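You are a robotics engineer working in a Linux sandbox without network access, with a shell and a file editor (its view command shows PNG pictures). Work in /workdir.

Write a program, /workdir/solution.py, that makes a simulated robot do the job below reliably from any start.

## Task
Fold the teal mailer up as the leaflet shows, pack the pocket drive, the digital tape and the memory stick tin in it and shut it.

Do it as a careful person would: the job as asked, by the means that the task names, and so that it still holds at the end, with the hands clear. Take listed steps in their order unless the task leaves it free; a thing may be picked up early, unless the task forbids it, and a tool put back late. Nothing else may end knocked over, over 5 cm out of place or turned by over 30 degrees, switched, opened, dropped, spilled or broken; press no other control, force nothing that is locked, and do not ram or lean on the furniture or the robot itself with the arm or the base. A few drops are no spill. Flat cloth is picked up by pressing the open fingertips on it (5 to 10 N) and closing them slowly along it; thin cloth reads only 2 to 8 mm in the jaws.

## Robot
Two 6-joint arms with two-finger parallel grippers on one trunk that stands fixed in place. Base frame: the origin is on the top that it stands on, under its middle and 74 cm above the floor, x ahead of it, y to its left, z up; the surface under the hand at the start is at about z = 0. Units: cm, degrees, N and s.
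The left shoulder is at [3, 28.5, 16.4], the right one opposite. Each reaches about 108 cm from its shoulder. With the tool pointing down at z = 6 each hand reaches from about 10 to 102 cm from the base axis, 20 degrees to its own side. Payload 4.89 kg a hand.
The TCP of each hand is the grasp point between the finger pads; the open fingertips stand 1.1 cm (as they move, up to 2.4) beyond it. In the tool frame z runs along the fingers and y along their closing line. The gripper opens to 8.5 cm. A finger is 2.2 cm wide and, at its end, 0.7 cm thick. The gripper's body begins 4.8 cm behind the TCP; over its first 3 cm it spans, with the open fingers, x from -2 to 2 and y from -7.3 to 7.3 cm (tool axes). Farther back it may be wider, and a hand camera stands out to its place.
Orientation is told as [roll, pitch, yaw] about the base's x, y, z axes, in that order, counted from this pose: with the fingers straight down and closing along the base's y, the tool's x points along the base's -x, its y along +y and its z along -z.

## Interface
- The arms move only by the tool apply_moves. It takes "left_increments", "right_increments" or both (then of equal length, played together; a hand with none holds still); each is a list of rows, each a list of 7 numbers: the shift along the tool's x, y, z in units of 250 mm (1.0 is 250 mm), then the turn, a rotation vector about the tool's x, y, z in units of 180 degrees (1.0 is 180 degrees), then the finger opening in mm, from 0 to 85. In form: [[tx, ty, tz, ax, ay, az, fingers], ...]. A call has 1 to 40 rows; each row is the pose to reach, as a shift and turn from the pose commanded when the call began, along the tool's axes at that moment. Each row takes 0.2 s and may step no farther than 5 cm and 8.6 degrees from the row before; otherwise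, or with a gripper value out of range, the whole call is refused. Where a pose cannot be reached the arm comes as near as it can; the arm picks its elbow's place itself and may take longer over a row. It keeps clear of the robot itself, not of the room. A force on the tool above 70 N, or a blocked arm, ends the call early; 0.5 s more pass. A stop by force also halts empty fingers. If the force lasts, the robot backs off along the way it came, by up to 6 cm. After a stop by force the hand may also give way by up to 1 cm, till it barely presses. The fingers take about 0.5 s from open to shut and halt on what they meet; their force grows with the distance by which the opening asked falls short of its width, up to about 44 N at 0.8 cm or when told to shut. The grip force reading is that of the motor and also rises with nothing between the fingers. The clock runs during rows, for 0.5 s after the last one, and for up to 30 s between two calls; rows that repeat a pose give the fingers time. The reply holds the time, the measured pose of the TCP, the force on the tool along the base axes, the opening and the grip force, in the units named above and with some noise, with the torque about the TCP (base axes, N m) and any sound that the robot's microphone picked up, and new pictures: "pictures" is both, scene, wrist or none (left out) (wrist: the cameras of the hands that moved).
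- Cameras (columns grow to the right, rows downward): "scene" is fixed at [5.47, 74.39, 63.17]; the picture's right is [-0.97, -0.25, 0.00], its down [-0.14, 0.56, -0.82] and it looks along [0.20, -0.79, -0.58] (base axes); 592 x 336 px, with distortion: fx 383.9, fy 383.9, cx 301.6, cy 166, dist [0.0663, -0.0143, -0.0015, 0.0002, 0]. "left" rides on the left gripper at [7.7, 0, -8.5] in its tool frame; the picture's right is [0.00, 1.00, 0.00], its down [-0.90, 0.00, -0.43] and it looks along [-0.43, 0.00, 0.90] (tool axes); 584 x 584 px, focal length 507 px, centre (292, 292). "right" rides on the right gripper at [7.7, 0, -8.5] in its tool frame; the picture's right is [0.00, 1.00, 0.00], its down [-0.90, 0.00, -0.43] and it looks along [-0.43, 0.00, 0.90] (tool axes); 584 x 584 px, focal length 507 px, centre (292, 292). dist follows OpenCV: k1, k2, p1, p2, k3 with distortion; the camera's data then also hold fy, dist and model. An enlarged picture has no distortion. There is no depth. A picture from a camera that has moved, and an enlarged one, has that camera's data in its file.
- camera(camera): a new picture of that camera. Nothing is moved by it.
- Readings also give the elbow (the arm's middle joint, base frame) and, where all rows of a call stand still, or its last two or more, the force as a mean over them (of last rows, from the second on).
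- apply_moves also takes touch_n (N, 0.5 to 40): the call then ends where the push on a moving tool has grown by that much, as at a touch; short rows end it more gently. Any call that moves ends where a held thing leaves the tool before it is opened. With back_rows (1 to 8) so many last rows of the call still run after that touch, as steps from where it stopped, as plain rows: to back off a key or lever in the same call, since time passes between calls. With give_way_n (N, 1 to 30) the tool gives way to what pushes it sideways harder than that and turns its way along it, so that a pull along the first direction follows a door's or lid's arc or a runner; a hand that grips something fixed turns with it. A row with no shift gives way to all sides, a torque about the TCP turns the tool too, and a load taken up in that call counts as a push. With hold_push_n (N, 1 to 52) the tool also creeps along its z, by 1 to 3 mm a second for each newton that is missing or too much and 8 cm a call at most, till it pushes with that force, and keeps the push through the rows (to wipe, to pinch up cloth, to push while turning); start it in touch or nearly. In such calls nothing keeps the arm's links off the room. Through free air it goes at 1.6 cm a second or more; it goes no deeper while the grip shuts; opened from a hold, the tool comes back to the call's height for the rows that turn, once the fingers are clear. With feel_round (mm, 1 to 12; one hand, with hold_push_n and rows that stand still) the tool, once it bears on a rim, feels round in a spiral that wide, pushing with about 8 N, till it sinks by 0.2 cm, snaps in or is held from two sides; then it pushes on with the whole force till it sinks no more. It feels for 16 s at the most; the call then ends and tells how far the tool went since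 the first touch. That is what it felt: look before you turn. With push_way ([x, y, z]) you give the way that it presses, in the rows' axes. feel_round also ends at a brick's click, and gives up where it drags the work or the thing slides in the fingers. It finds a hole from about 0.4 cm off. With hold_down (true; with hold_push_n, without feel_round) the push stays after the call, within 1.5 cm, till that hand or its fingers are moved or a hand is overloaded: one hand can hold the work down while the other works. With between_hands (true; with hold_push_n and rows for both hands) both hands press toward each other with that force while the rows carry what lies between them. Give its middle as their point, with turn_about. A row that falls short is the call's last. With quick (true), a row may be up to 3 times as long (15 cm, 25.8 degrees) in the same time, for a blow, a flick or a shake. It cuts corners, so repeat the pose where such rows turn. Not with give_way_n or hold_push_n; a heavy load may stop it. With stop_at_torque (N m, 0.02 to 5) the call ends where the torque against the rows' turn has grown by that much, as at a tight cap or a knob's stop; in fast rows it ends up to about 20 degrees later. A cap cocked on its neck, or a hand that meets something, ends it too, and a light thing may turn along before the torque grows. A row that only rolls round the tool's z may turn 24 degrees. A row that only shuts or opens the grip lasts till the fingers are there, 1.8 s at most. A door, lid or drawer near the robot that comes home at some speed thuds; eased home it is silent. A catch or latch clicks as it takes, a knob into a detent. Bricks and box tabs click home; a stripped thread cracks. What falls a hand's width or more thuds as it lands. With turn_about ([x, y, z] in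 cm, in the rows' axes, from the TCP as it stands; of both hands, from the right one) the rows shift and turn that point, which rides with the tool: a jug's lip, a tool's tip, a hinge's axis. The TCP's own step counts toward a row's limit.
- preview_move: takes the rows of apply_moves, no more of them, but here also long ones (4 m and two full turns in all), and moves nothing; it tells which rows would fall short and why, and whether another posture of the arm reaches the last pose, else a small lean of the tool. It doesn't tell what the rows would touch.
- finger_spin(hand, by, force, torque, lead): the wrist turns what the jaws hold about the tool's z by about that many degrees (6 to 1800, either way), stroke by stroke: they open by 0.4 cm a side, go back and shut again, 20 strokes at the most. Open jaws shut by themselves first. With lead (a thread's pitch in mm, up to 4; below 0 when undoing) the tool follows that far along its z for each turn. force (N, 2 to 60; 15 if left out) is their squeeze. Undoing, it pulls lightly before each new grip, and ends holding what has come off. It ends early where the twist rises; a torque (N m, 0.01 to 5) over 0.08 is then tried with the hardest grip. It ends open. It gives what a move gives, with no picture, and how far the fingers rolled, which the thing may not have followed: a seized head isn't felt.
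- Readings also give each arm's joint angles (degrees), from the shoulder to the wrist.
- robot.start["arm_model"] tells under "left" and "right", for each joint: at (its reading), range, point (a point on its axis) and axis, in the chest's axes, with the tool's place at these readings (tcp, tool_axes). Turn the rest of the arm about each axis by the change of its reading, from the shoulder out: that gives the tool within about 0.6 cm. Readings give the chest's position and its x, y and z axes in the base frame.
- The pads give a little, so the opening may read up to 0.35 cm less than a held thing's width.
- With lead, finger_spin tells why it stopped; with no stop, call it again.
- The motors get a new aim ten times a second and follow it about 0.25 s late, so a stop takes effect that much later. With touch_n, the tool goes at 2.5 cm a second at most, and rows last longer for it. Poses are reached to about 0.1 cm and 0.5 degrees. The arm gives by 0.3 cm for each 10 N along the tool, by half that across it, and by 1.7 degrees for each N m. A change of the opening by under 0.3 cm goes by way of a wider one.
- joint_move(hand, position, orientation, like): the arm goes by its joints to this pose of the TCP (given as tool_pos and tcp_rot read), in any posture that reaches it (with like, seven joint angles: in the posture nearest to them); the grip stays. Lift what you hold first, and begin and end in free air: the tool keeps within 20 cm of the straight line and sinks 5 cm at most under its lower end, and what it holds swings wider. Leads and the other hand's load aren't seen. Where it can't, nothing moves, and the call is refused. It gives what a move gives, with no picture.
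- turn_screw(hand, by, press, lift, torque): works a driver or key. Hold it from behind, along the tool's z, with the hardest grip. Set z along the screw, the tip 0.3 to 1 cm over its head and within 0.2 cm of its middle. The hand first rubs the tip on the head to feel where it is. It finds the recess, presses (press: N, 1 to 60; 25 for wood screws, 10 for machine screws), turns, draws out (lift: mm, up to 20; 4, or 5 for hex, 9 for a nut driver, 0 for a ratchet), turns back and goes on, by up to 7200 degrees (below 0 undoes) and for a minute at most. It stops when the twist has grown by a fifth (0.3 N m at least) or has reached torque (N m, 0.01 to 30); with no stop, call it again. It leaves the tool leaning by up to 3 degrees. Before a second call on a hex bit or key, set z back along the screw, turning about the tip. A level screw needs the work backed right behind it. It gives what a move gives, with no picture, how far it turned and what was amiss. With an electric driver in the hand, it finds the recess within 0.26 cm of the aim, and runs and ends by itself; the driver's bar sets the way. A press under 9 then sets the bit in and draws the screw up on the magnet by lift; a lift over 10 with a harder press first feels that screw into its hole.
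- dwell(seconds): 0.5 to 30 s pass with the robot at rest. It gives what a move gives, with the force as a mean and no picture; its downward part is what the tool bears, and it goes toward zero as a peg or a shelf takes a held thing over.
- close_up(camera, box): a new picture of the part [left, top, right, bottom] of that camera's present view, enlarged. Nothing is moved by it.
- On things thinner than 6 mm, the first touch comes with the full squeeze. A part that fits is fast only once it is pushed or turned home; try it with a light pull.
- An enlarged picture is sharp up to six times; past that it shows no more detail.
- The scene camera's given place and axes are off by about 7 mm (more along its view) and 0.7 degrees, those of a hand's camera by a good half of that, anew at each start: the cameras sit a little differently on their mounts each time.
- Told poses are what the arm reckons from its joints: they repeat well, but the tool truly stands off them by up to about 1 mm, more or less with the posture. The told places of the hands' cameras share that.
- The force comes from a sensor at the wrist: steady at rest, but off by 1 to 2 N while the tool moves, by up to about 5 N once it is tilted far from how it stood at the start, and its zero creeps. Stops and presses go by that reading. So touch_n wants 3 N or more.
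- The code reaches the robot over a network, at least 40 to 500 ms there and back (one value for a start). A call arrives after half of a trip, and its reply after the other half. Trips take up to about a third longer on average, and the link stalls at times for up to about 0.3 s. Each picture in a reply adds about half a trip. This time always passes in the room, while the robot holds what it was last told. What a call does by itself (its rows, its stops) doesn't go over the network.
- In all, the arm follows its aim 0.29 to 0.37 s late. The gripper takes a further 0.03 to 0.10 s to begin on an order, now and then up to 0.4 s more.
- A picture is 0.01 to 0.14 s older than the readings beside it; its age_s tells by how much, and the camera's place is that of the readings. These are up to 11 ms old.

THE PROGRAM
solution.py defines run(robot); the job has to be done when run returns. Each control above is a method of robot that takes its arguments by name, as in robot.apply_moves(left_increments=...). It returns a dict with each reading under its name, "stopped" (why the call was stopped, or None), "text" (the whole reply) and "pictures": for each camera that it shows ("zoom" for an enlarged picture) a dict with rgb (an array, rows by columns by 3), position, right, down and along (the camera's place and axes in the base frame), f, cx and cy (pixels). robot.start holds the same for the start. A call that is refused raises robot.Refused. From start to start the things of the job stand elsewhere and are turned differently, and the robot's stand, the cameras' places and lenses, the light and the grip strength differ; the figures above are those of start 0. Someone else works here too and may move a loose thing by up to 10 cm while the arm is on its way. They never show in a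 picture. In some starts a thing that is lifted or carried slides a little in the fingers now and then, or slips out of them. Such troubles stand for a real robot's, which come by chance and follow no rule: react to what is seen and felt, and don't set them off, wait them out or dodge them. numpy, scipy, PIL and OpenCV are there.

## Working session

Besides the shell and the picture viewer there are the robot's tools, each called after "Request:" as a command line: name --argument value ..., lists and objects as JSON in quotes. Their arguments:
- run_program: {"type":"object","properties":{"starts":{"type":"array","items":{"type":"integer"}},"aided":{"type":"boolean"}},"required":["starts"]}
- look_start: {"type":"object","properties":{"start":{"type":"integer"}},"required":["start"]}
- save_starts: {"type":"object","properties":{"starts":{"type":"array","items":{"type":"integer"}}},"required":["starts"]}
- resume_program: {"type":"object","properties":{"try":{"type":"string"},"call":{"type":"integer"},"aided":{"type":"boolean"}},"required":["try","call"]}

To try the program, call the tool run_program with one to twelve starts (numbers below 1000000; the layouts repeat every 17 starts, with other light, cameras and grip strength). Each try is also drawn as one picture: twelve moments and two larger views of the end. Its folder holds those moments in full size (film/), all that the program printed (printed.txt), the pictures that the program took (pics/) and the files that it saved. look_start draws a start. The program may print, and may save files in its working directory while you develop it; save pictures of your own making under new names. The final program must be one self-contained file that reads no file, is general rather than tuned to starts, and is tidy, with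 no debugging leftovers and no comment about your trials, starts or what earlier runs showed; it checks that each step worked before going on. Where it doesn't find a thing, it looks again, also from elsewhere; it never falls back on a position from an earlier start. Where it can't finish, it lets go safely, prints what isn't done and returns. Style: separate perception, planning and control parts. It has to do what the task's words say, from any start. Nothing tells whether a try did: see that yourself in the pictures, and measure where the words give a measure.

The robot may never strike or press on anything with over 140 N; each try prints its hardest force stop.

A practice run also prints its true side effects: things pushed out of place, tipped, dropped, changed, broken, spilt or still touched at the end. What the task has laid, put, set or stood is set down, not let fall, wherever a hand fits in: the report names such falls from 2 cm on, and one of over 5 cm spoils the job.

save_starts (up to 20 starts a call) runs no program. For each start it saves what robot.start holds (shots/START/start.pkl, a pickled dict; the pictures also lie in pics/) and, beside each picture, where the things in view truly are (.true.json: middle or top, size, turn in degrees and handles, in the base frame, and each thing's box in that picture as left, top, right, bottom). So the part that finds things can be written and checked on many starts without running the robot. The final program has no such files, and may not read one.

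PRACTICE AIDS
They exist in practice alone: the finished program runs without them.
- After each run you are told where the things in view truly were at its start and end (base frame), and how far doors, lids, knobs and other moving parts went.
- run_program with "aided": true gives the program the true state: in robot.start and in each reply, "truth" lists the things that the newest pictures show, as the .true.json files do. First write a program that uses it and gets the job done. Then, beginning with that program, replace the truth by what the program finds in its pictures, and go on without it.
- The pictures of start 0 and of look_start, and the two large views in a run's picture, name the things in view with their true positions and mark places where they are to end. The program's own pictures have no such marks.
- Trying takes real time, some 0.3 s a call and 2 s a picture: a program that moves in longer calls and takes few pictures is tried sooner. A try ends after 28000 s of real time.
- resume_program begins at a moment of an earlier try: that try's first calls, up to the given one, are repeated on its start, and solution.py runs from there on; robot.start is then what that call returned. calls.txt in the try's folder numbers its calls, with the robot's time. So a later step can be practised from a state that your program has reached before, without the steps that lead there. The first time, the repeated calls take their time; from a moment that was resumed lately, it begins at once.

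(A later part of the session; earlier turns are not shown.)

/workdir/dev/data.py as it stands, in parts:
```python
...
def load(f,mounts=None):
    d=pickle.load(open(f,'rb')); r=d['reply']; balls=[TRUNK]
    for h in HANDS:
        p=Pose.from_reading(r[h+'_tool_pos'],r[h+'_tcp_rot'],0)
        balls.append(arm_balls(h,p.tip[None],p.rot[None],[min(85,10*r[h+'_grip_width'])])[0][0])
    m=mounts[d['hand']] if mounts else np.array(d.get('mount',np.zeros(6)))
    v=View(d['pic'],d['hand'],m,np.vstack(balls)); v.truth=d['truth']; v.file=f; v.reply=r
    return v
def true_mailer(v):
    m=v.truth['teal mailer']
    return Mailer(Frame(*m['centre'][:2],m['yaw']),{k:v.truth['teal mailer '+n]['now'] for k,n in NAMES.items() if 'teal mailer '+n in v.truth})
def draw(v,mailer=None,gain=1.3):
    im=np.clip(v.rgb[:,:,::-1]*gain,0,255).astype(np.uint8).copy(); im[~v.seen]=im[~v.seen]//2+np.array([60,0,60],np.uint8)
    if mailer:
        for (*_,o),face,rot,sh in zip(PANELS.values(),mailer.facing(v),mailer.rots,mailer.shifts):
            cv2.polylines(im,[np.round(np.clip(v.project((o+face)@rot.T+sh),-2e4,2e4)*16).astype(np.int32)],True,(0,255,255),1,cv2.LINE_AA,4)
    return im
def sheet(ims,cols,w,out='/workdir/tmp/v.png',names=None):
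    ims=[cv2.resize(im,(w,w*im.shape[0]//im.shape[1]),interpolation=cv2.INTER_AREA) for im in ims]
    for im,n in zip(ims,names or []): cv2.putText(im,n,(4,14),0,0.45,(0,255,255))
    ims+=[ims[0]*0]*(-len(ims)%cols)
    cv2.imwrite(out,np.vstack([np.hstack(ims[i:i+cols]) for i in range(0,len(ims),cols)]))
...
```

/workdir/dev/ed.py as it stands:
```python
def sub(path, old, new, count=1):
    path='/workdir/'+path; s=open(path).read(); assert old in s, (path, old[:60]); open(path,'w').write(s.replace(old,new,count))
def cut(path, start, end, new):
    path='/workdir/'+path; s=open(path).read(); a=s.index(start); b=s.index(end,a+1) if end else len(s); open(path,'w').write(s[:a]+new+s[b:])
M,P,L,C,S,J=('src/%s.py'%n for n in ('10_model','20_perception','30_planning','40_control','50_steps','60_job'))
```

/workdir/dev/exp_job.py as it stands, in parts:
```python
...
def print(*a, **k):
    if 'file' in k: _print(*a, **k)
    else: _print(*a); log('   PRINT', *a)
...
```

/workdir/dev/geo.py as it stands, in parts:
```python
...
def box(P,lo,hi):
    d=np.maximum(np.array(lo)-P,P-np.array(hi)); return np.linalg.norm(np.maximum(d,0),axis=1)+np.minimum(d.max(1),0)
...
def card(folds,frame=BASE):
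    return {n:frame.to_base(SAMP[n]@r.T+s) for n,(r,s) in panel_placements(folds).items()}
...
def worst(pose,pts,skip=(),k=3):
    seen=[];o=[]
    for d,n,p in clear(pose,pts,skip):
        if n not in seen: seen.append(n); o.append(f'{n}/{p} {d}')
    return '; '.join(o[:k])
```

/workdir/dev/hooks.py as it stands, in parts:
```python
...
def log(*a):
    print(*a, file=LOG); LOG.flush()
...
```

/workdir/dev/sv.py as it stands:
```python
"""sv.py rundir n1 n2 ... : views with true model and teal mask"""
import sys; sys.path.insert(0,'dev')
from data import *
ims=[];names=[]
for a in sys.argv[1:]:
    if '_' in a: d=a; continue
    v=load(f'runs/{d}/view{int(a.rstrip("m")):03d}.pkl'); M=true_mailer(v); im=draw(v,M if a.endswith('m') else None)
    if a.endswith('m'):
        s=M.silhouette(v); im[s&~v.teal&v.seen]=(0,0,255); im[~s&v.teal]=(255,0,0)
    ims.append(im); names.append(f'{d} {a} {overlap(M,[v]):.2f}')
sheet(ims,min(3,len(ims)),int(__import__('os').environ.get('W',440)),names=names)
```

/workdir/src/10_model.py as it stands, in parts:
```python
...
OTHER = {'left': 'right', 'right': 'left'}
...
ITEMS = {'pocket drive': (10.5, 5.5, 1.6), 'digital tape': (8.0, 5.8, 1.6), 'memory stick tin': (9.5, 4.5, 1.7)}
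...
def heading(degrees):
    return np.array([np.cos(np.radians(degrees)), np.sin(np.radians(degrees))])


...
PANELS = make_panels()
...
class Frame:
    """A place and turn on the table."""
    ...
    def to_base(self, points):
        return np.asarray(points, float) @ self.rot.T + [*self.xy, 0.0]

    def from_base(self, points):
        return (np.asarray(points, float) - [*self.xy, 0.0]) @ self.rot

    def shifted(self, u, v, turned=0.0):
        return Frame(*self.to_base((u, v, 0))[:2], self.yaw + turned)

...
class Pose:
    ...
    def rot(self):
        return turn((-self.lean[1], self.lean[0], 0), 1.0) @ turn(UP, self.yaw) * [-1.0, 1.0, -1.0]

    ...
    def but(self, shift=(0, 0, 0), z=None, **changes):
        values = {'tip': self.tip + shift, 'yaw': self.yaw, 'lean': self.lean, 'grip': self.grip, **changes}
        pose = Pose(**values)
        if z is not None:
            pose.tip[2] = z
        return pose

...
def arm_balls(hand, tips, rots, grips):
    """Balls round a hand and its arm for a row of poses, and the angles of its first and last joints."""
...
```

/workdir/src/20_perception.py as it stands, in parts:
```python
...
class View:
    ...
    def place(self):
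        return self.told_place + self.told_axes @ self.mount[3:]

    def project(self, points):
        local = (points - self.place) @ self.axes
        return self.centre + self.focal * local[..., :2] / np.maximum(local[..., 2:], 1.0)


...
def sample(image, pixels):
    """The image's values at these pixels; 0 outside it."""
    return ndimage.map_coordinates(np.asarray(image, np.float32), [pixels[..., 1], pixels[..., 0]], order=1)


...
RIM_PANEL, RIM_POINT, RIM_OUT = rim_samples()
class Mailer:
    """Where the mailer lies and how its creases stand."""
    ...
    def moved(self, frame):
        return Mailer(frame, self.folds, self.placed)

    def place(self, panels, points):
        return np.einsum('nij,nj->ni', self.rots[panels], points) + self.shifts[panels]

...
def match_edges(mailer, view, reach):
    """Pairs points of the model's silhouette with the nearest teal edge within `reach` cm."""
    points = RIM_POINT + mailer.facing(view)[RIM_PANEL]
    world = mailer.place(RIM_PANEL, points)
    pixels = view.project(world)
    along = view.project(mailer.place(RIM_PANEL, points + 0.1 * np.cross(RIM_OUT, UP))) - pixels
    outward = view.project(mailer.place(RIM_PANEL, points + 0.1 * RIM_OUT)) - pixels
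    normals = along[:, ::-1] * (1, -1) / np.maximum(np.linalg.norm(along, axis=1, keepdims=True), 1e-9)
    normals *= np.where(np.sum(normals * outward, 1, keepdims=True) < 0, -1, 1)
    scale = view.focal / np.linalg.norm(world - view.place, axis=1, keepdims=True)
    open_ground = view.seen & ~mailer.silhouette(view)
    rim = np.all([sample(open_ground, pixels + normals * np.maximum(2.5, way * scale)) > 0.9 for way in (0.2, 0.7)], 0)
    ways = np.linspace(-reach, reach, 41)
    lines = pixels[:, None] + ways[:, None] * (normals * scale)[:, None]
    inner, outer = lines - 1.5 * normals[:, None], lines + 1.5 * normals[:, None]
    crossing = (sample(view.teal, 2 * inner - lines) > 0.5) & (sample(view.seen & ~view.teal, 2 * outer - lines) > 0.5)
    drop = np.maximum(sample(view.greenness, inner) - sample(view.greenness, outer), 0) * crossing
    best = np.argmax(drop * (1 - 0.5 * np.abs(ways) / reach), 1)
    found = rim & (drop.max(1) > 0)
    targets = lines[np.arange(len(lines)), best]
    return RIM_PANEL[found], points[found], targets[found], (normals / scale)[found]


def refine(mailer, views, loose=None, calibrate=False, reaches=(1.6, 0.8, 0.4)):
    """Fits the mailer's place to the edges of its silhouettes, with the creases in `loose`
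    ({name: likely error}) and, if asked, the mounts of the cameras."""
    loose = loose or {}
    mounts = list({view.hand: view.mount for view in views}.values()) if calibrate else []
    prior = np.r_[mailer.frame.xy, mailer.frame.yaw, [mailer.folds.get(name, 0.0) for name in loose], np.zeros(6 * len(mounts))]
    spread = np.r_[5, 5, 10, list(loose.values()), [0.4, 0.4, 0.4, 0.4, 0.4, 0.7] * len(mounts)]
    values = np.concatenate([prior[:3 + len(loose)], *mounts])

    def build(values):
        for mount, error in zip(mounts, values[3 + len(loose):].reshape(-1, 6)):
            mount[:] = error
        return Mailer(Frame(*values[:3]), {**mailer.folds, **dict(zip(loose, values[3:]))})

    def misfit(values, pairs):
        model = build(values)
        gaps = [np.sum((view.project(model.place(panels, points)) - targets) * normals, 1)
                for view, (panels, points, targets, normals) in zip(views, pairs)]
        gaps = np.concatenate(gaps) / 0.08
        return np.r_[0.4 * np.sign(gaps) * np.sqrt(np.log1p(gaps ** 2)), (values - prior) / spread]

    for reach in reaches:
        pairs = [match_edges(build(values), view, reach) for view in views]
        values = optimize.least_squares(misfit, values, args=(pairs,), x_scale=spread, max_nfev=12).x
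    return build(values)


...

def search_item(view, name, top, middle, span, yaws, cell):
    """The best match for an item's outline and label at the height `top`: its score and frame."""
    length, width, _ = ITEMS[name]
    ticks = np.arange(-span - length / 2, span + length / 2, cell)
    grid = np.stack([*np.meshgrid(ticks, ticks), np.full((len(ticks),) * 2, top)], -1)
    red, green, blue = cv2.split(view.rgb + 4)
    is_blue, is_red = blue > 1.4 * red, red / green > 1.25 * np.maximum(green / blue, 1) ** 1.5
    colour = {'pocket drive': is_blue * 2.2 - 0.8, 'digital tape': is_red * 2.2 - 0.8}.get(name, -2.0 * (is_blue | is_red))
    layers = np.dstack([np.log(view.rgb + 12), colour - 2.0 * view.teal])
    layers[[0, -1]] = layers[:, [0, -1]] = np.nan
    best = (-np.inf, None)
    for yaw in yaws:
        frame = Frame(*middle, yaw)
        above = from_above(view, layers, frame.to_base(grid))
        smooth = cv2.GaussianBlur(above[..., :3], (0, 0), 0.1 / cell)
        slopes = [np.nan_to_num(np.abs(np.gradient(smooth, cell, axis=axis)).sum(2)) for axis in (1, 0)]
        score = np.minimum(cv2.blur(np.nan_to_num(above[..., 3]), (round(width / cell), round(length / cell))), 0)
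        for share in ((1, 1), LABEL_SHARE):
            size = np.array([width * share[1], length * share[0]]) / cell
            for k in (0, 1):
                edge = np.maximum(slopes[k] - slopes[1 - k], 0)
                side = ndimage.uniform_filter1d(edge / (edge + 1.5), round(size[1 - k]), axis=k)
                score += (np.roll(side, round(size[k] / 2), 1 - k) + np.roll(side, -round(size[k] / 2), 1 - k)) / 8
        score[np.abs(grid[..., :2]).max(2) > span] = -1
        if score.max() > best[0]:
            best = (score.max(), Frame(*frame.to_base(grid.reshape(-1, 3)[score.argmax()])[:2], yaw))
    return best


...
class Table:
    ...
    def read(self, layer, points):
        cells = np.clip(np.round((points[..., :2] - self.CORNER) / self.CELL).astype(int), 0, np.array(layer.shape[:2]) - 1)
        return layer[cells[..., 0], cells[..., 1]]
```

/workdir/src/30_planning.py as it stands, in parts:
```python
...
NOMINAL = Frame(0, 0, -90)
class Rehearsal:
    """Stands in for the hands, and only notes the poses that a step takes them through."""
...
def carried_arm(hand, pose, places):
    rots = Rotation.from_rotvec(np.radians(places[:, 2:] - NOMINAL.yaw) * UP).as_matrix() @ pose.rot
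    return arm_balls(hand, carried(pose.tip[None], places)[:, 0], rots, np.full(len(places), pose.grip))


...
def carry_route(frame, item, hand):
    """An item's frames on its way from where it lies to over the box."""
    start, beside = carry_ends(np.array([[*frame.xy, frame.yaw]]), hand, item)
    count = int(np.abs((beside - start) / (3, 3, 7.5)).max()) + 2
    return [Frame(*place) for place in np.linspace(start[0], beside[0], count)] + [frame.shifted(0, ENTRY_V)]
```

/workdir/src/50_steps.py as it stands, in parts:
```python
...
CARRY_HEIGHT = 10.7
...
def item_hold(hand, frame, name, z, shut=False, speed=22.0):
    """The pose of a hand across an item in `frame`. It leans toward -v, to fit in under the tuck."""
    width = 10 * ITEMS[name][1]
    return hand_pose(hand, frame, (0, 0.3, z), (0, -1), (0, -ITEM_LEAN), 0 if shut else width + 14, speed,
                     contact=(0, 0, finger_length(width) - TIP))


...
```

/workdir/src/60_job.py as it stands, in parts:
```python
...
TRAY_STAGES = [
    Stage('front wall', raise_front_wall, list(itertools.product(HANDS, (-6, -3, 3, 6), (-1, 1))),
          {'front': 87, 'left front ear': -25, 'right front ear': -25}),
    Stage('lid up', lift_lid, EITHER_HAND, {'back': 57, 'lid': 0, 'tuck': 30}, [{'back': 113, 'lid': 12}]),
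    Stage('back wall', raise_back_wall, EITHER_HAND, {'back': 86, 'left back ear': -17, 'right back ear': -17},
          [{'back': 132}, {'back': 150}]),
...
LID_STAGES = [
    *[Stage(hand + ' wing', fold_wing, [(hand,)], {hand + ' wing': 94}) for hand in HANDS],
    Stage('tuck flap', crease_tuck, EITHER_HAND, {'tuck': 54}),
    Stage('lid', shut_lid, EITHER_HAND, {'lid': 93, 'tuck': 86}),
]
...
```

```bash
cd /workdir && cat > tmp/cw.py <<'EOF'
import sys; sys.path.insert(0,'dev')
from geo import *
folds={}
for st in TRAY_STAGES: folds.update(st.folds)
F=Frame(35.5,7.5,-78); it=Frame(58.5,-13.1,43); C=card(folds,F)
for p in carry_route(F,it,'right'):
    pose=item_hold('right',p,'pocket drive',CARRY_HEIGHT,True).but(grip=55)
    allp=np.vstack(list(C.values())); d=box(p.from_base(allp),(-2.75,-5.25,9.9),(2.75,5.25,11.5)).min()
    b=arm_balls('right',pose.tip[None],pose.rot[None],[55])[0][0]; g=np.linalg.norm(b[:,None,:3]-allp,axis=2).min(1)-b[:,3]
    print(F.from_base((*p.xy,0))[:2],round(p.yaw),round(pose.yaw),worst(pose,C,k=2),'item %.1f'%d,'ball',g.argmin(),round(g.min(),1))
EOF
python tmp/cw.py; grep -n "^99 \|^10[0-4] " runs/037_start17/log.txt | cut -c1-400
```

```text
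[24.93 18.21] 43 133 right wing/body 13.0; lid/body 15.56 item 9.4 ball 3 13.4
[24.41 16.97] 36 126 right wing/pad 11.58; lid/body 14.76 item 8.0 ball 3 11.9
[23.88 15.72] 29 119 right wing/pad 10.11; lid/body 13.9 item 6.7 ball 3 10.4
[23.36 14.47] 22 112 right wing/pad 8.7; lid/body 13.08 item 5.5 ball 3 9.0
[22.83 13.22] 15 105 right wing/pad 7.38; lid/body 12.33 item 4.5 ball 3 7.6
[22.3  11.97] 7 97 right wing/pad 6.16; lid/body 11.55 item 3.5 ball 3 6.4
[21.78 10.73] 0 90 right wing/pad 5.09; right outer/pad 10.73 item 2.7 ball 3 5.3
[21.25  9.48] -7 83 right wing/pad 4.22; right outer/pad 9.82 item 1.9 ball 3 4.4
[20.73  8.23] -14 76 right wing/pad 3.64; right outer/pad 9.03 item 1.3 ball 3 3.8
[20.2   6.98] -21 69 right wing/pad 3.4; right outer/pad 8.3 item 0.6 ball 3 3.5
[19.68  5.74] -28 62 right wing/pad 3.46; right back ear/pad 7.61 item 0.0 ball 3 3.6
[19.15  4.49] -35 55 right wing/pad 3.83; right outer/pad 7.02 item 0.1 ball 3 4.0
[18.63  3.24] -42 48 right wing/pad 4.41; right outer/pad 6.47 item 0.4 ball 3 4.7
[18.1   1.99] -50 40 right wing/pad 5.11; right outer/pad 5.99 item 1.0 ball 3 5.4
[17.58  0.74] -57 33 right outer/backing 5.45; right top/backing 5.45 item 1.8 ball 3 5.3
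[17.05 -0.5 ] -64 26 right outer/backing 4.89; right top/backing 4.89 item 2.7 ball 3 4.8
[16.53 -1.75] -71 19 right outer/pad 4.35; right top/pad 4.35 item 3.7 ball 3 4.4
[16. -3.] -78 12 right top/pad 3.89; right outer/pad 3.9 item 4.3 ball 3 4.0
[ 0. -3.] -78 12 front/pad 3.95; left inner/backing 6.11 item 2.7 ball 3 4.2
123:99 wait<fold_ears 328.6 lf(5 -4 30) rf(0 -3 2)  | 
124:100 fold_ears<fold 331.1 lf(5 -4 30) R(16.9 3.2 8.98) g0.00 f(-1 -3 1)  | B=82 rbe=83
125:101 fold_ears<fold 335.2 lf(5 -3 30) R(13.5 -11.6 3.40) g0.00 f(0 0 1) right hand out of reach, approached as far as the arm can: row 13 (row 13: the arm would meet the other arm; s | 
127:102 withdraw<succeeds 336.8 lf(5 -4 30) R(13.5 -11.6 3.43) g0.00 f(0 0 0) right hand out of reach, approached as far as the arm can: row 1 (row 1: the arm would meet the other arm; sho | 
128:103 travel<views_from 338.4 L(-6.5 -1.0 1.71) g0.00 f(0 0 -1) R(13.6 -11.5 7.04) g0.00 f(0 0 0) left hand out of reach, approached as far as the arm can: row 1 (row 1: the arm would meet the other arm; shor | 
130:104 withdraw<succeeds 341.1 L(-6.5 -0.9 1.71) g0.00 f(0 -1 0) left hand out of reach, approached as far as the arm can: row 7 (row 7: joint 6 at its end (1 is at the should | 
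```

```bash
cd /workdir && cat > tmp/cw.py <<'EOF'
import sys; sys.path.insert(0,'dev')
from geo import *
import re
ST={s.name:s for s in TRAY_STAGES+LID_STAGES}
for s in (17,18,19,20,24,27):
    F=None; out=[]
    for l in open(f'runs/037_start{s}/log.txt'):
        if 'LOOK' in l: F=[float(x) for x in re.search(r'\((.*?)\)',l).group(1).split()]
        if l.startswith('== ') : name=re.search(r'the (.*) call',l).group(1)
        if 'ROOM' in l and name in ST:
            v=eval(re.search(r'\[.*\]',l).group(0)); st=ST[name]; var=[x for x in st.variants if list(x[:len(v)])==v][0]
            P=np.array([F]); best=(99,)
            for h,p,o in Rehearsal(st.step,*var).moments:
                if o:
                    a=carried_arm(h,p,P)[0][0]; b=carried_arm(OTHER[h],o,P)[0][0]
                    d=np.linalg.norm(a[:,None,:3]-b[None,:,:3],axis=2)-a[:,None,3]-b[None,:,3]
                    best=min(best,(round(d.min(),1),*map(int,np.unravel_index(d.argmin(),d.shape)),h[0],tuple(NOMINAL.from_base(p.tip).round().astype(int).tolist())))
            out.append(f'{name} {best[0]} {best[1]}-{best[2]} {best[4]}')
    print(s,'; '.join(out))
EOF
python tmp/cw.py
```

```text
17 front wall 1.1 10-11 (-6, -2, 2); lid up 16.0 10-10 (-4, -6, 1); back wall 12.7 7-10 (-3, 2, 2); left ears 4.3 6-10 (-7, -3, 2); right ears 0.3 13-14 (13, -12, 3)
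18 front wall 0.6 13-14 (3, -2, 2); lid up 3.9 24-13 (-2, 34, 0); back wall 12.7 6-10 (3, 2, 2); left ears 4.3 6-10 (-7, -3, 2); right ears 4.3 7-10 (7, -3, 2); right side wall 2.4 7-10 (8, -1, 4); right side wall 2.4 7-10 (8, -1, 4)
19 front wall 1.1 10-11 (-6, -2, 2); lid up 16.0 10-10 (-4, -6, 1); back wall 12.7 6-10 (3, 2, 2); left ears 4.3 6-10 (-7, -3, 2); right ears 4.3 7-10 (7, -3, 2); right side wall 2.4 7-10 (8, -1, 4); left side wall 5.7 6-7 (-8, -1, 6)
20 front wall 0.4 13-14 (3, -2, 2); lid up 4.0 24-13 (-2, 34, 0); back wall 12.7 6-10 (3, 2, 2); left ears 4.3 6-10 (-7, -3, 2); right ears 4.3 7-10 (7, -3, 2); right side wall 2.4 7-10 (8, -1, 4); left side wall 5.7 6-7 (-8, -1, 6)
24 front wall 1.1 10-11 (-3, -2, 2); lid up 3.9 24-13 (-2, 34, 0); back wall 12.7 6-10 (3, 2, 2); left ears 4.3 6-10 (-7, -3, 2); right ears 4.3 7-10 (7, -3, 2); right side wall 2.4 7-10 (8, -1, 4); left side wall 5.7 6-7 (-8, -1, 6)
27 front wall 1.1 10-11 (-6, -2, 2); lid up 3.9 24-13 (-2, 34, 0); back wall 12.7 6-10 (3, 2, 2); left ears 4.3 6-10 (-7, -3, 2); right ears 4.3 7-10 (7, -3, 2); right side wall 2.4 7-10 (8, -1, 4); left side wall 5.7 6-7 (-8, -1, 6)
```

```bash
cd /workdir && ls runs/037_start17/pics | tail -5; ls runs/037_start17/film; python - <<'EOF'
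import cv2,glob
f=sorted(glob.glob('/workdir/runs/037_start17/pics/*scene.png'))[-4]
a=cv2.imread(f); b=cv2.imread('/workdir/runs/037_start17/film.png'); print(a.shape,b.shape)
b=b[b.shape[0]*6//10:]; b=cv2.resize(b,(1184,b.shape[0]*1184//b.shape[1]))
import numpy as np
cv2.imwrite('/workdir/tmp/v.png',b)
EOF
```

```text
102_scene.png
103_scene.json
103_scene.png
104_scene.json
104_scene.png
00_0s.png
01_47s.png
02_81s.png
03_133s.png
04_163s.png
05_206s.png
06_236s.png
07_260s.png
08_281s.png
09_312s.png
10_335s.png
11_342s.png
(336, 592, 3) (1000, 1280, 3)
```

View /workdir/tmp/v.png

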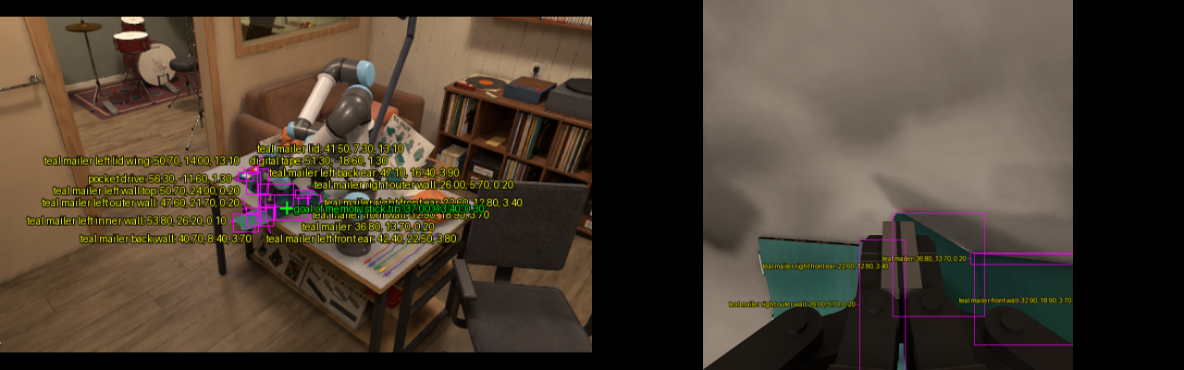

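```bash
cd /workdir && grep -rh "out of reach" runs/*/printed.txt runs/*/log.txt | awk '{print length($0) " " $0}' | sort -rn | head -3 | cut -c1-700; grep -rh -A2 "out of reach" runs/017*/log.txt runs/029*/log.txt runs/030*/log.txt | cut -c1-230 | head -20
```

```text
224 42 fold_ear<run 149.7 lf(-3 -5 29) R(6.5 3.0 1.26) g0.00 f(0 0 -1) right hand out of reach, approached as far as the arm can: row 2 (row 2: the arm would meet the robot's body;  stops so far: 1, the hardest at 81 N | rbe=145
209 103 travel<views_from 338.4 L(-6.5 -1.0 1.71) g0.00 f(0 0 -1) R(13.6 -11.5 7.04) g0.00 f(0 0 0) left hand out of reach, approached as far as the arm can: row 1 (row 1: the arm would meet the other arm; shor | 
205 13 run<<module> 121.4 L(-17.1 -2.1 11.01) g0.00 f(0 0 1) R(15.6 -4.1 10.95) g0.00 f(0 1 -1) right hand out of reach, approached as far as the arm can: row 14 (row 14: the arm would meet the robot's body | 
9 ear<run 111.0 L(-19.5 -3.3 4.00) g0.00 f(0 -1 0) left hand out of reach, approached as far as the arm can: row 2 (row 2: the arm would meet the robot's body; s | 
10 wait<ear 115.1  | 
11 zoom<ear None | 
--
13 run<<module> 121.4 L(-17.1 -2.1 11.01) g0.00 f(0 0 1) R(15.6 -4.1 10.95) g0.00 f(0 1 -1) right hand out of reach, approached as far as the arm can: row 14 (row 14: the arm would meet the robot's body | 
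14 press_down<run 123.4 L(-17.1 -2.2 7.65) g0.00 f(1 0 1)  | 
15 ear<run 128.3 R(12.9 8.7 3.51) g0.00 f(0 1 -1)  | M[31.2, -1.3, 0.3] y-104 t1 F=77 rbe=4 rw=-2
--
19 ear<run 135.6 R(26.2 7.9 3.94) g0.00 f(0 0 -1) right hand out of reach, approached as far as the arm can: row 2 (row 2: the arm would meet the robot's body;  | 
20 wait<ear 139.7  | 
21 zoom<ear None | 
22 ear<run 140.7 R(25.9 7.8 3.93) g0.00 f(0 0 -1) right hand out of reach, approached as far as the arm can: row 1 (row 1: the arm would meet the robot's body;  | 
23 zoom<run None | 
--
10 run<<module> 389.7 R(19.0 8.4 4.88) g0.00 f(1 1 -1) right hand out of reach, approached as far as the arm can: row 30 (row 30: joint 6 at its end (1 is at the sho | 
```

```bash
cd /workdir && ls runs/037_start24/view* | sed 's/.*view//; s/.pkl//' | tr '\n' ' '; W=400 python dev/sv.py 037_start24 183 184 190 191 203 202
```

```text
002 003 005 006 008 009 011 012 014 027 028 030 035 036 038 057 058 060 065 066 068 078 079 081 092 093 095 100 101 103 114 115 117 143 144 146 171 172 174 176 183 184 190 191 193 195 202 203 210 211 213 215 222 223 
```

View /workdir/tmp/v.png

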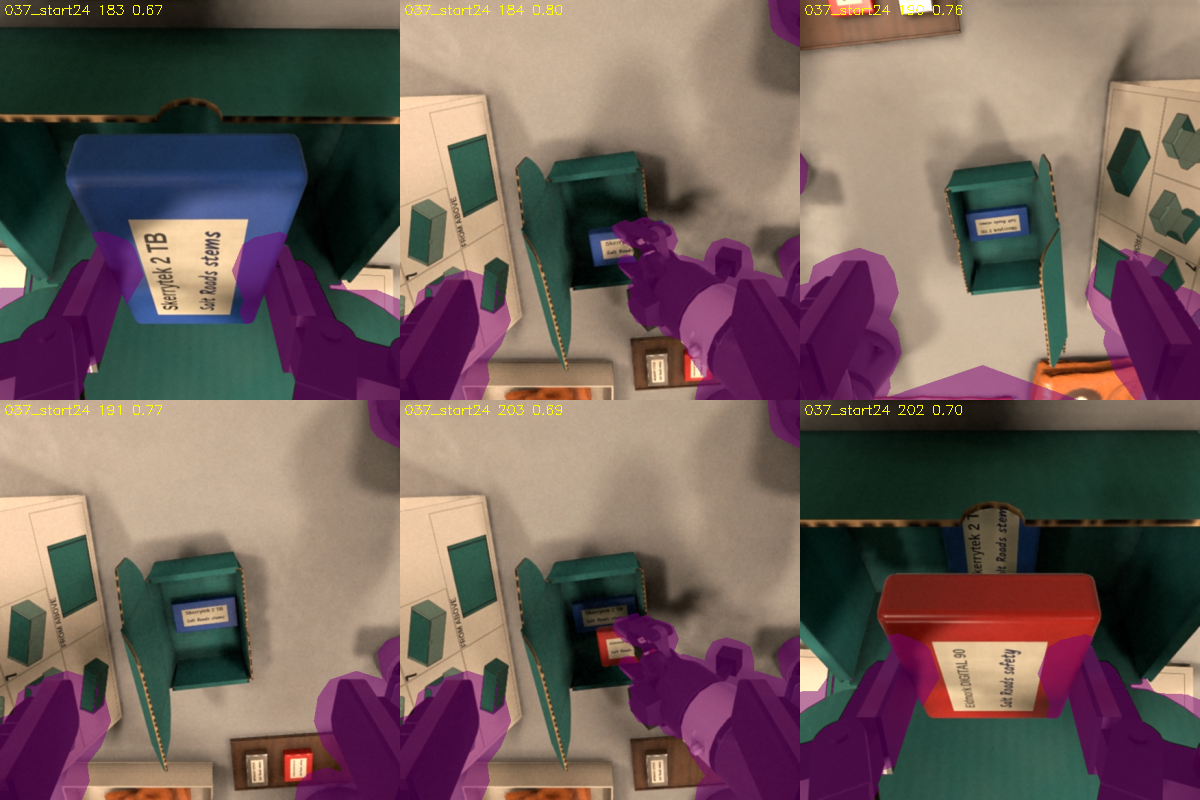

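```bash
cd /workdir && cat > tmp/cw.py <<'EOF'
import sys; sys.path.insert(0,'dev')
from data import *
import re
for s in (19,20,24,27):
    lines=open(f'runs/037_start{s}/log.txt').read().split('\n'); k=0
    for a,b in zip(lines,lines[1:]):
        if 'ITEM' in b and a.split()[1].startswith('picture') and int(a.split()[0])>20:
            v=load(f'runs/037_start{s}/view{int(a.split()[0]):03d}.pkl'); name=re.search(r'ITEM (.*?) \(',b).group(1); t=v.truth[name]
            z=v.reply[v.hand+'_tool_pos'][2]
            if z>30 or (t['centre'][2]<5 and (z>12 or k>2)): continue
            k+=1
            if k>4: break
            fl=t['centre'][2]-ITEMS[name][2]/2; away=np.array(t['centre'][:2])-v.place[:2]; away/=np.linalg.norm(away); o=[]
            for dz in (-.4,-.2,0,.2,.4,.6):
                sc,f=search_item(v,name,fl+dz+ITEMS[name][2],t['centre'][:2],2,t['yaw']+90+np.arange(-1,2),0.06)
                o.append('%.2f/%+.2f'%(sc,(f.xy-t['centre'][:2])@away))
            print(s,name[-5:],'fl %.1f'%fl,' '.join(o),v.mount if k==1 else '')
EOF
python tmp/cw.py
```

```text
19 drive fl 0.5 0.72/+0.52 0.74/+0.34 0.72/+0.17 0.68/-0.02 0.60/-0.20 0.51/-0.79 [ 0.33  0.66 -0.1  -0.17  0.33 -0.27]
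19 drive fl 10.0 0.60/+1.67 0.69/+0.83 0.69/+0.35 0.53/+0.05 0.44/-0.19 0.44/-1.67 
19 drive fl 0.5 0.72/+0.53 0.74/+0.35 0.73/+0.23 0.68/-0.01 0.58/-0.20 0.52/-0.73 
19 drive fl 10.2 0.57/+1.61 0.68/+0.83 0.62/+0.35 0.49/-0.13 0.43/-1.33 0.44/-1.64 
20 drive fl 0.5 0.66/+0.73 0.71/+0.55 0.75/+0.19 0.75/+0.01 0.69/-0.17 0.58/-0.41 [ 0.23  0.27  0.07 -0.2  -0.16 -0.5 ]
20 drive fl 10.3 0.45/+1.27 0.49/+0.96 0.61/+0.66 0.61/+0.18 0.49/-0.24 0.38/-0.42 
20  tape fl 0.5 0.65/+0.77 0.70/+0.41 0.74/+0.17 0.73/-0.01 0.69/-0.25 0.65/-0.37 
20  tape fl 10.3 0.48/+1.61 0.64/+1.25 0.72/+0.65 0.66/+0.11 0.50/-0.32 0.43/-0.70 
24 drive fl 0.5 0.71/+0.97 0.74/+0.67 0.76/+0.49 0.72/+0.30 0.66/+0.24 0.58/-0.36 [ 0.14 -0.44 -0.25  0.42  0.31 -0.27]
24 drive fl 9.9 0.47/+1.37 0.56/+1.20 0.63/+0.78 0.54/+0.30 0.43/+0.05 0.42/-1.32 
24  tape fl 0.5 0.69/+0.90 0.75/+0.65 0.75/+0.47 0.72/+0.23 0.65/+0.11 0.59/-0.01 
24  tape fl 9.9 0.43/+1.25 0.58/+1.19 0.67/+0.83 0.70/+0.35 0.58/-0.12 0.43/-0.31 
27 drive fl 0.5 0.75/+0.31 0.75/+0.13 0.69/-0.05 0.59/-0.17 0.48/-0.53 0.42/-1.10 [ 0.1   0.31 -0.63  0.11  0.23  0.75]
27 drive fl 10.1 0.54/+0.55 0.64/+0.13 0.50/-0.29 0.36/-0.53 0.39/-0.70 0.40/-1.21 
27  tape fl 0.5 0.77/+0.30 0.74/+0.12 0.68/-0.06 0.60/-0.24 0.52/-0.42 0.50/-0.36 
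27  tape fl 9.9 0.71/+0.54 0.70/+0.06 0.53/-0.30 0.41/-0.54 0.43/-1.85 0.24/-1.98 
```

```bash
cd /workdir && cat > dev/zv.py <<'EOF'
"""zv.py rundir n1 n2 ... : views cropped round the mailer (suffix m: with the true model)"""
import sys,os; sys.path.insert(0,'dev')
from data import *
ims=[];names=[]; R=int(os.environ.get('R',150)); W=int(os.environ.get('W',400))
for a in sys.argv[1:]:
    if '_' in a: d=a; continue
    v=load(f'runs/{d}/view{int(a.rstrip("m")):03d}.pkl'); M=true_mailer(v); v.rgb=np.asarray(pickle.load(open(v.file,'rb'))['pic']['rgb'],'f'); im=draw(v,M if a.endswith('m') else None,1.6)
    c=v.project(M.frame.to_base((0,0,5))).round().astype(int)+400; im=np.pad(im,((400,400),(400,400),(0,0)))[c[1]-R:c[1]+R,c[0]-R:c[0]+R]
    ims.append(cv2.resize(im,(W,W),interpolation=cv2.INTER_CUBIC)); names.append(f'{d} {a}')
sheet(ims,min(int(os.environ.get('C',3)),len(ims)),W,names=names)
EOF
python dev/zv.py 037_start24 78 92 114 79 93 115
```

```text
(no output)
```

View /workdir/tmp/v.png

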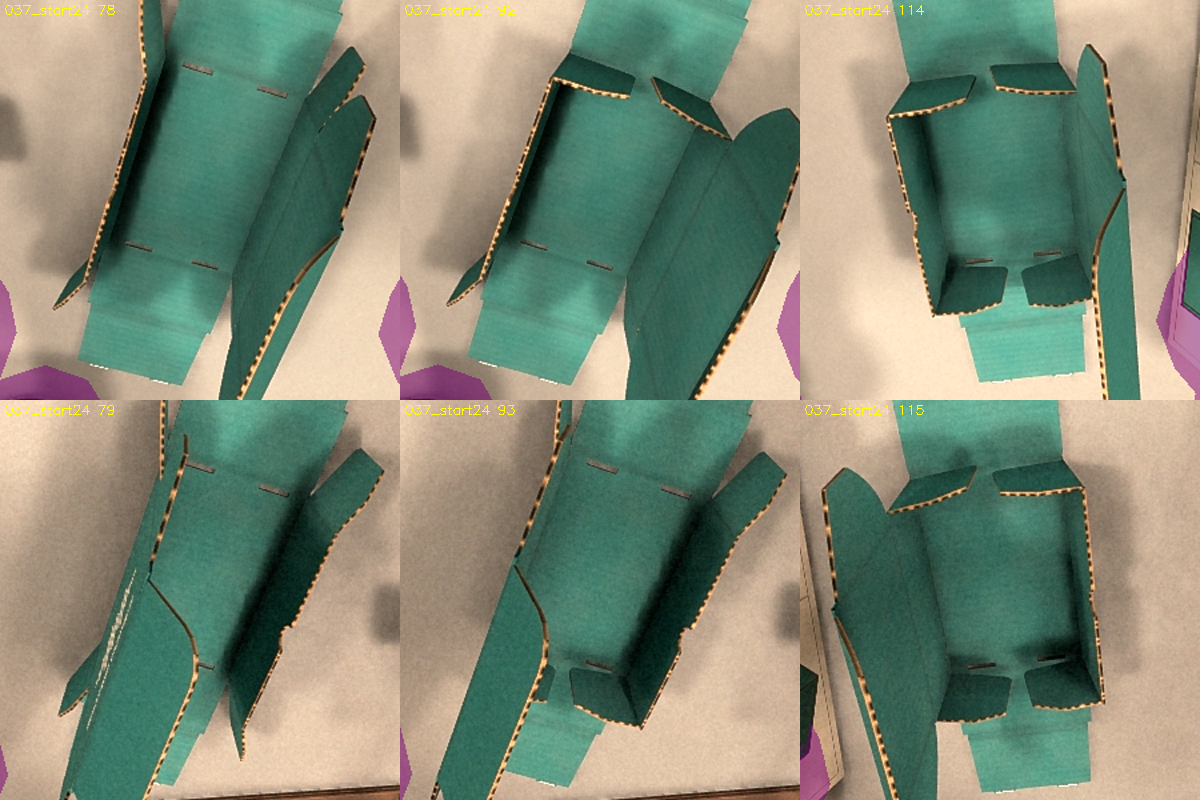

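```bash
cd /workdir && python - <<'EOF'
import sys; sys.path.insert(0,'dev')
from ed import *
sub(P,'def search_item(','''def flap_fold(mailer, views, name):
    """A standing flap's fold, told by the thin brown line of its cut upper edge, and how clearly it shows."""
    folds, on_flap = np.arange(-40, 141, 3), RIM_PANEL == list(PANELS).index(name)
    panels, points, outs = RIM_PANEL[on_flap], RIM_POINT[on_flap], RIM_OUT[on_flap]
    lines = [cv2.GaussianBlur(cv2.morphologyEx(-view.greenness / view.rgb.mean(), cv2.MORPH_TOPHAT, np.ones((9, 9))), (0, 0), 2)
             for view in views]

    def clearness(fold):
        model = Mailer(mailer.frame, {**mailer.folds, name: fold})
        rim = model.place(panels, points)
        upper = rim[(model.place(panels, points + outs) - rim)[:, 2] > 0.3]
        return np.mean([np.median(sample(image, view.project(upper))) for image, view in zip(lines, views)]) if len(upper) else 0

    scores = [clearness(fold) for fold in folds]
    return folds[np.argmax(scores)], max(scores)


def search_item(''')
EOF
cat > tmp/cw.py <<'EOF'
import sys; sys.path.insert(0,'dev')
from data import *
import re
def looks(d):
    lines=open(d+'/log.txt').read().split('\n')
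    for a,b in zip(lines,lines[1:]):
        if 'LOOK' in b:
            n=int(a.split()[0]); vs=[load(f'{d}/view{k:03d}.pkl') for k in (n-1,n)]
            SH={'F':'front','B':'back','L':'lid','T':'tuck',**{''.join(w[0] for w in k.split()):k for k in PANELS if ' ' in k}}
            M=Mailer(Frame(*map(float,re.search(r'\((.*?)\)',b).group(1).split())),{SH[k]:float(x) for k,x in re.findall(r'(\w+)=(-?\d+)',b)})
            yield n,vs,refine(M,vs,reaches=(0.4,))
if __name__=='__main__':
  for s in (17,18,19,20,27):
    for n,vs,M in looks(f'runs/037_start{s}'):
        T=true_mailer(vs[0])
        if M.folds.get('back',0)>70 and 'right outer' not in M.folds:
            print(s,n,' | '.join('%.0f: %d %.2f'%(T.folds.get(k,999),*flap_fold(M,vs,k)) for k in PANELS if 'ear' in k or 'wing' in k or k=='tuck'))
EOF
cp tmp/cw.py dev/looks.py; python dev/looks.py
```

```text
17 79 31: -40 0.07 | -28: -31 0.18 | -16: -19 0.26 | 0: -1 0.02 | -28: -31 0.16 | -16: -16 0.29 | 0: -1 0.14
17 93 31: -28 0.07 | 84: 83 0.25 | 82: 80 0.08 | 0: -4 0.02 | -28: -28 0.14 | -16: -19 0.31 | 0: -1 0.12
18 91 32: 29 0.39 | -24: -28 0.08 | -18: -13 0.12 | 0: -1 0.02 | -24: -28 0.05 | -18: -16 0.05 | 0: -1 0.26
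18 105 31: 32 0.24 | 94: 95 0.24 | 82: 83 0.19 | 0: -1 0.03 | -24: -28 0.04 | -18: -4 0.05 | 0: -28 0.04
18 113 31: 29 0.28 | 94: 95 0.29 | 82: 83 0.24 | 0: -34 0.05 | -24: -25 0.08 | -18: -25 0.09 | 0: -1 0.03
18 127 31: 29 0.24 | 94: 95 0.31 | 82: 83 0.24 | 0: -28 0.07 | 88: 86 0.24 | 83: 83 0.18 | 0: -1 0.03
18 154 31: 32 0.08 | 94: 95 0.29 | 82: 83 0.23 | 0: -28 0.05 | 90: 104 0.03 | 90: 125 0.01 | 0: -1 0.03
19 71 31: 29 0.36 | -22: -25 0.09 | -18: -16 0.11 | 0: -1 0.05 | -22: -25 0.06 | -18: -4 0.06 | 0: 5 0.04
19 79 31: 29 0.24 | -22: -25 0.11 | -18: -13 0.07 | 0: -1 0.03 | -22: -25 0.07 | -18: 65 0.03 | 0: -1 0.13
19 93 30: 23 0.15 | 86: 86 0.28 | 82: 83 0.24 | 0: -7 0.03 | -22: -25 0.06 | -18: 11 0.03 | 0: -19 0.06
19 107 30: 20 0.22 | 86: 86 0.27 | 82: 80 0.24 | 0: 2 0.06 | 87: 89 0.25 | 83: 83 0.22 | 0: -40 0.41
20 91 31: 29 0.34 | -18: -22 0.07 | -18: -19 0.07 | 0: -1 0.02 | -18: -22 0.05 | -18: -19 0.06 | 0: -1 0.03
20 105 31: 29 0.18 | 86: 89 0.22 | 82: 83 0.24 | 0: 50 0.02 | -18: -19 0.05 | -18: 5 0.03 | 0: -25 0.04
20 113 31: 8 0.26 | 86: 89 0.22 | 82: 83 0.24 | 0: -16 0.07 | -18: -19 0.06 | -18: -19 0.04 | 0: -37 0.01
20 127 31: 26 0.25 | 86: 86 0.24 | 82: 83 0.25 | 0: 2 0.09 | 88: 89 0.26 | 83: 86 0.19 | 0: -16 0.09
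27 98 32: 29 0.32 | -22: -25 0.08 | -20: -16 0.14 | 0: -1 0.02 | -22: -25 0.03 | -20: -19 0.06 | 0: -1 0.31
27 112 31: 32 0.26 | 91: 92 0.24 | 83: 83 0.14 | 0: -1 0.02 | -22: -25 0.04 | -20: -7 0.11 | 0: 140 0.07
27 120 31: 29 0.19 | 91: 92 0.27 | 83: 83 0.24 | 0: -25 0.06 | -22: -25 0.08 | -20: 14 0.11 | 0: -1 0.02
27 134 31: 32 0.28 | 91: 92 0.29 | 83: 83 0.25 | 0: -19 0.07 | 87: 89 0.24 | 83: 83 0.20 | 0: -1 0.03
```

```bash
cd /workdir && python - <<'EOF'
import sys; sys.path.insert(0,'dev')
from ed import *
sub(P,'''    """Pairs points of the model's silhouette with the nearest teal edge within `reach` cm."""''','''    """Pairs points of the model's silhouette with the nearest teal edge within `reach` cm.
    Also tells which of the silhouette's points have one."""''')
sub(P,"(normals / scale)[found]\n","(normals / scale)[found], found[rim]\n")
sub(P,"(panels, points, targets, normals) in zip","(panels, points, targets, normals, _) in zip")
sub(P,'def refine(','''def agreement(mailer, views):
    """The share of the model's silhouettes that runs along teal edges."""
    found = np.concatenate([match_edges(mailer, view, 0.4)[-1] for view in views])
    return found.sum() / max(len(found), 1)


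def refine(''')
EOF
cat > tmp/cw.py <<'EOF'
import sys; sys.path.insert(0,'dev')
from looks import *
rng=np.random.default_rng(0); bad=[]
for s in (17,18,19,20,24,27):
    d=f'runs/037_start{s}'; L={n:(vs,M) for n,vs,M in looks(d)}
    conf=[int(l.split()[0]) for l in open(d+'/log.txt') if ' picture<view' in l]; conf=[c for c in conf if c>12 and c not in L and c+1 not in L]
    print(s,'look',' '.join('%d'%(100*agreement(M,vs)) for vs,M in L.values())); o=[]
    for c in conf:
        v=load(f'{d}/view{c:03d}.pkl')
        if v.place[2]<40: continue
        M=L[max(n for n in L if n<c)][1]; N=refine(M,[v]); o.append('%d(%.1f)'%(100*agreement(N,[v]),np.linalg.norm(N.frame.xy-M.frame.xy)))
        for r in (2,3,6):
            S=M.moved(M.frame.shifted(*r*heading(rng.choice([0,90,180,270,45])))); N=refine(S,[v])
            if np.linalg.norm(N.frame.xy-S.frame.xy)<.7 and abs(N.frame.yaw-S.frame.yaw)<2.5: bad.append((round(float(agreement(N,[v])),2),r))
    print('   conf',' '.join(o))
print(sorted(bad)[::-1][:25])
EOF
python tmp/cw.py
```

```text
17 look 97 99 96 96 97 98 99
   conf 96(0.0) 99(0.1) 100(0.0) 100(0.1) 99(0.0) 99(0.0) 99(0.0)
18 look 98 77 98 93 95 95 94 89 87 91 97 80
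   conf 98(0.1) 100(0.1) 91(0.1) 91(0.1) 92(0.1) 96(0.1) 94(0.1) 91(0.1) 96(0.1) 72(0.1)
19 look 98 94 95 94 93 94 90 87 97 97 98 97 98 95 95
   conf 98(0.1) 88(0.1) 99(0.0) 92(0.1) 93(0.1) 92(0.1) 92(0.1) 92(0.1) 99(0.1) 96(0.1) 100(0.1) 0(0.4) 0(0.1) 1(0.8) 95(0.0) 94(0.1) 96(0.1)
20 look 100 98 98 93 86 87 93 89 91 76 93 97 96 97 96 96
   conf 98(0.0) 100(0.0) 78(0.0) 75(0.0) 91(0.0) 88(0.0) 99(0.0) 79(0.0) 92(0.0) 96(0.1) 96(0.1) 96(0.1) 96(0.1) 96(0.1)
24 look 98 96 99 99 95 92 93 92 96 97 98 98 98
   conf 98(0.1) 99(0.1) 98(0.1) 98(0.1) 93(0.1) 95(0.2) 94(0.1) 87(0.1) 92(0.1) 98(0.0) 98(0.0) 98(0.0) 97(0.0)
27 look 98 100 100 100 96 96 95 93 92 95 85 96 94 96 98 98 98
   conf 100(0.0) 100(0.1) 92(0.0) 92(0.1) 93(0.0) 95(0.1) 90(0.1) 83(0.1) 94(0.0) 90(0.0) 97(0.0) 99(0.0) 97(0.0) 96(0.0)
[(0.49, 6), (0.42, 2), (0.41, 2), (0.39, 6), (0.39, 3), (0.38, 6), (0.38, 2), (0.35, 2), (0.29, 3), (0.2, 6), (0.2, 6), (0.2, 2), (0.19, 3), (0.19, 3), (0.18, 6), (0.18, 6), (0.18, 6), (0.17, 3), (0.17, 2), (0.16, 3), (0.16, 2), (0.15, 6), (0.14, 6), (0.14, 3), (0.13, 6)]
```

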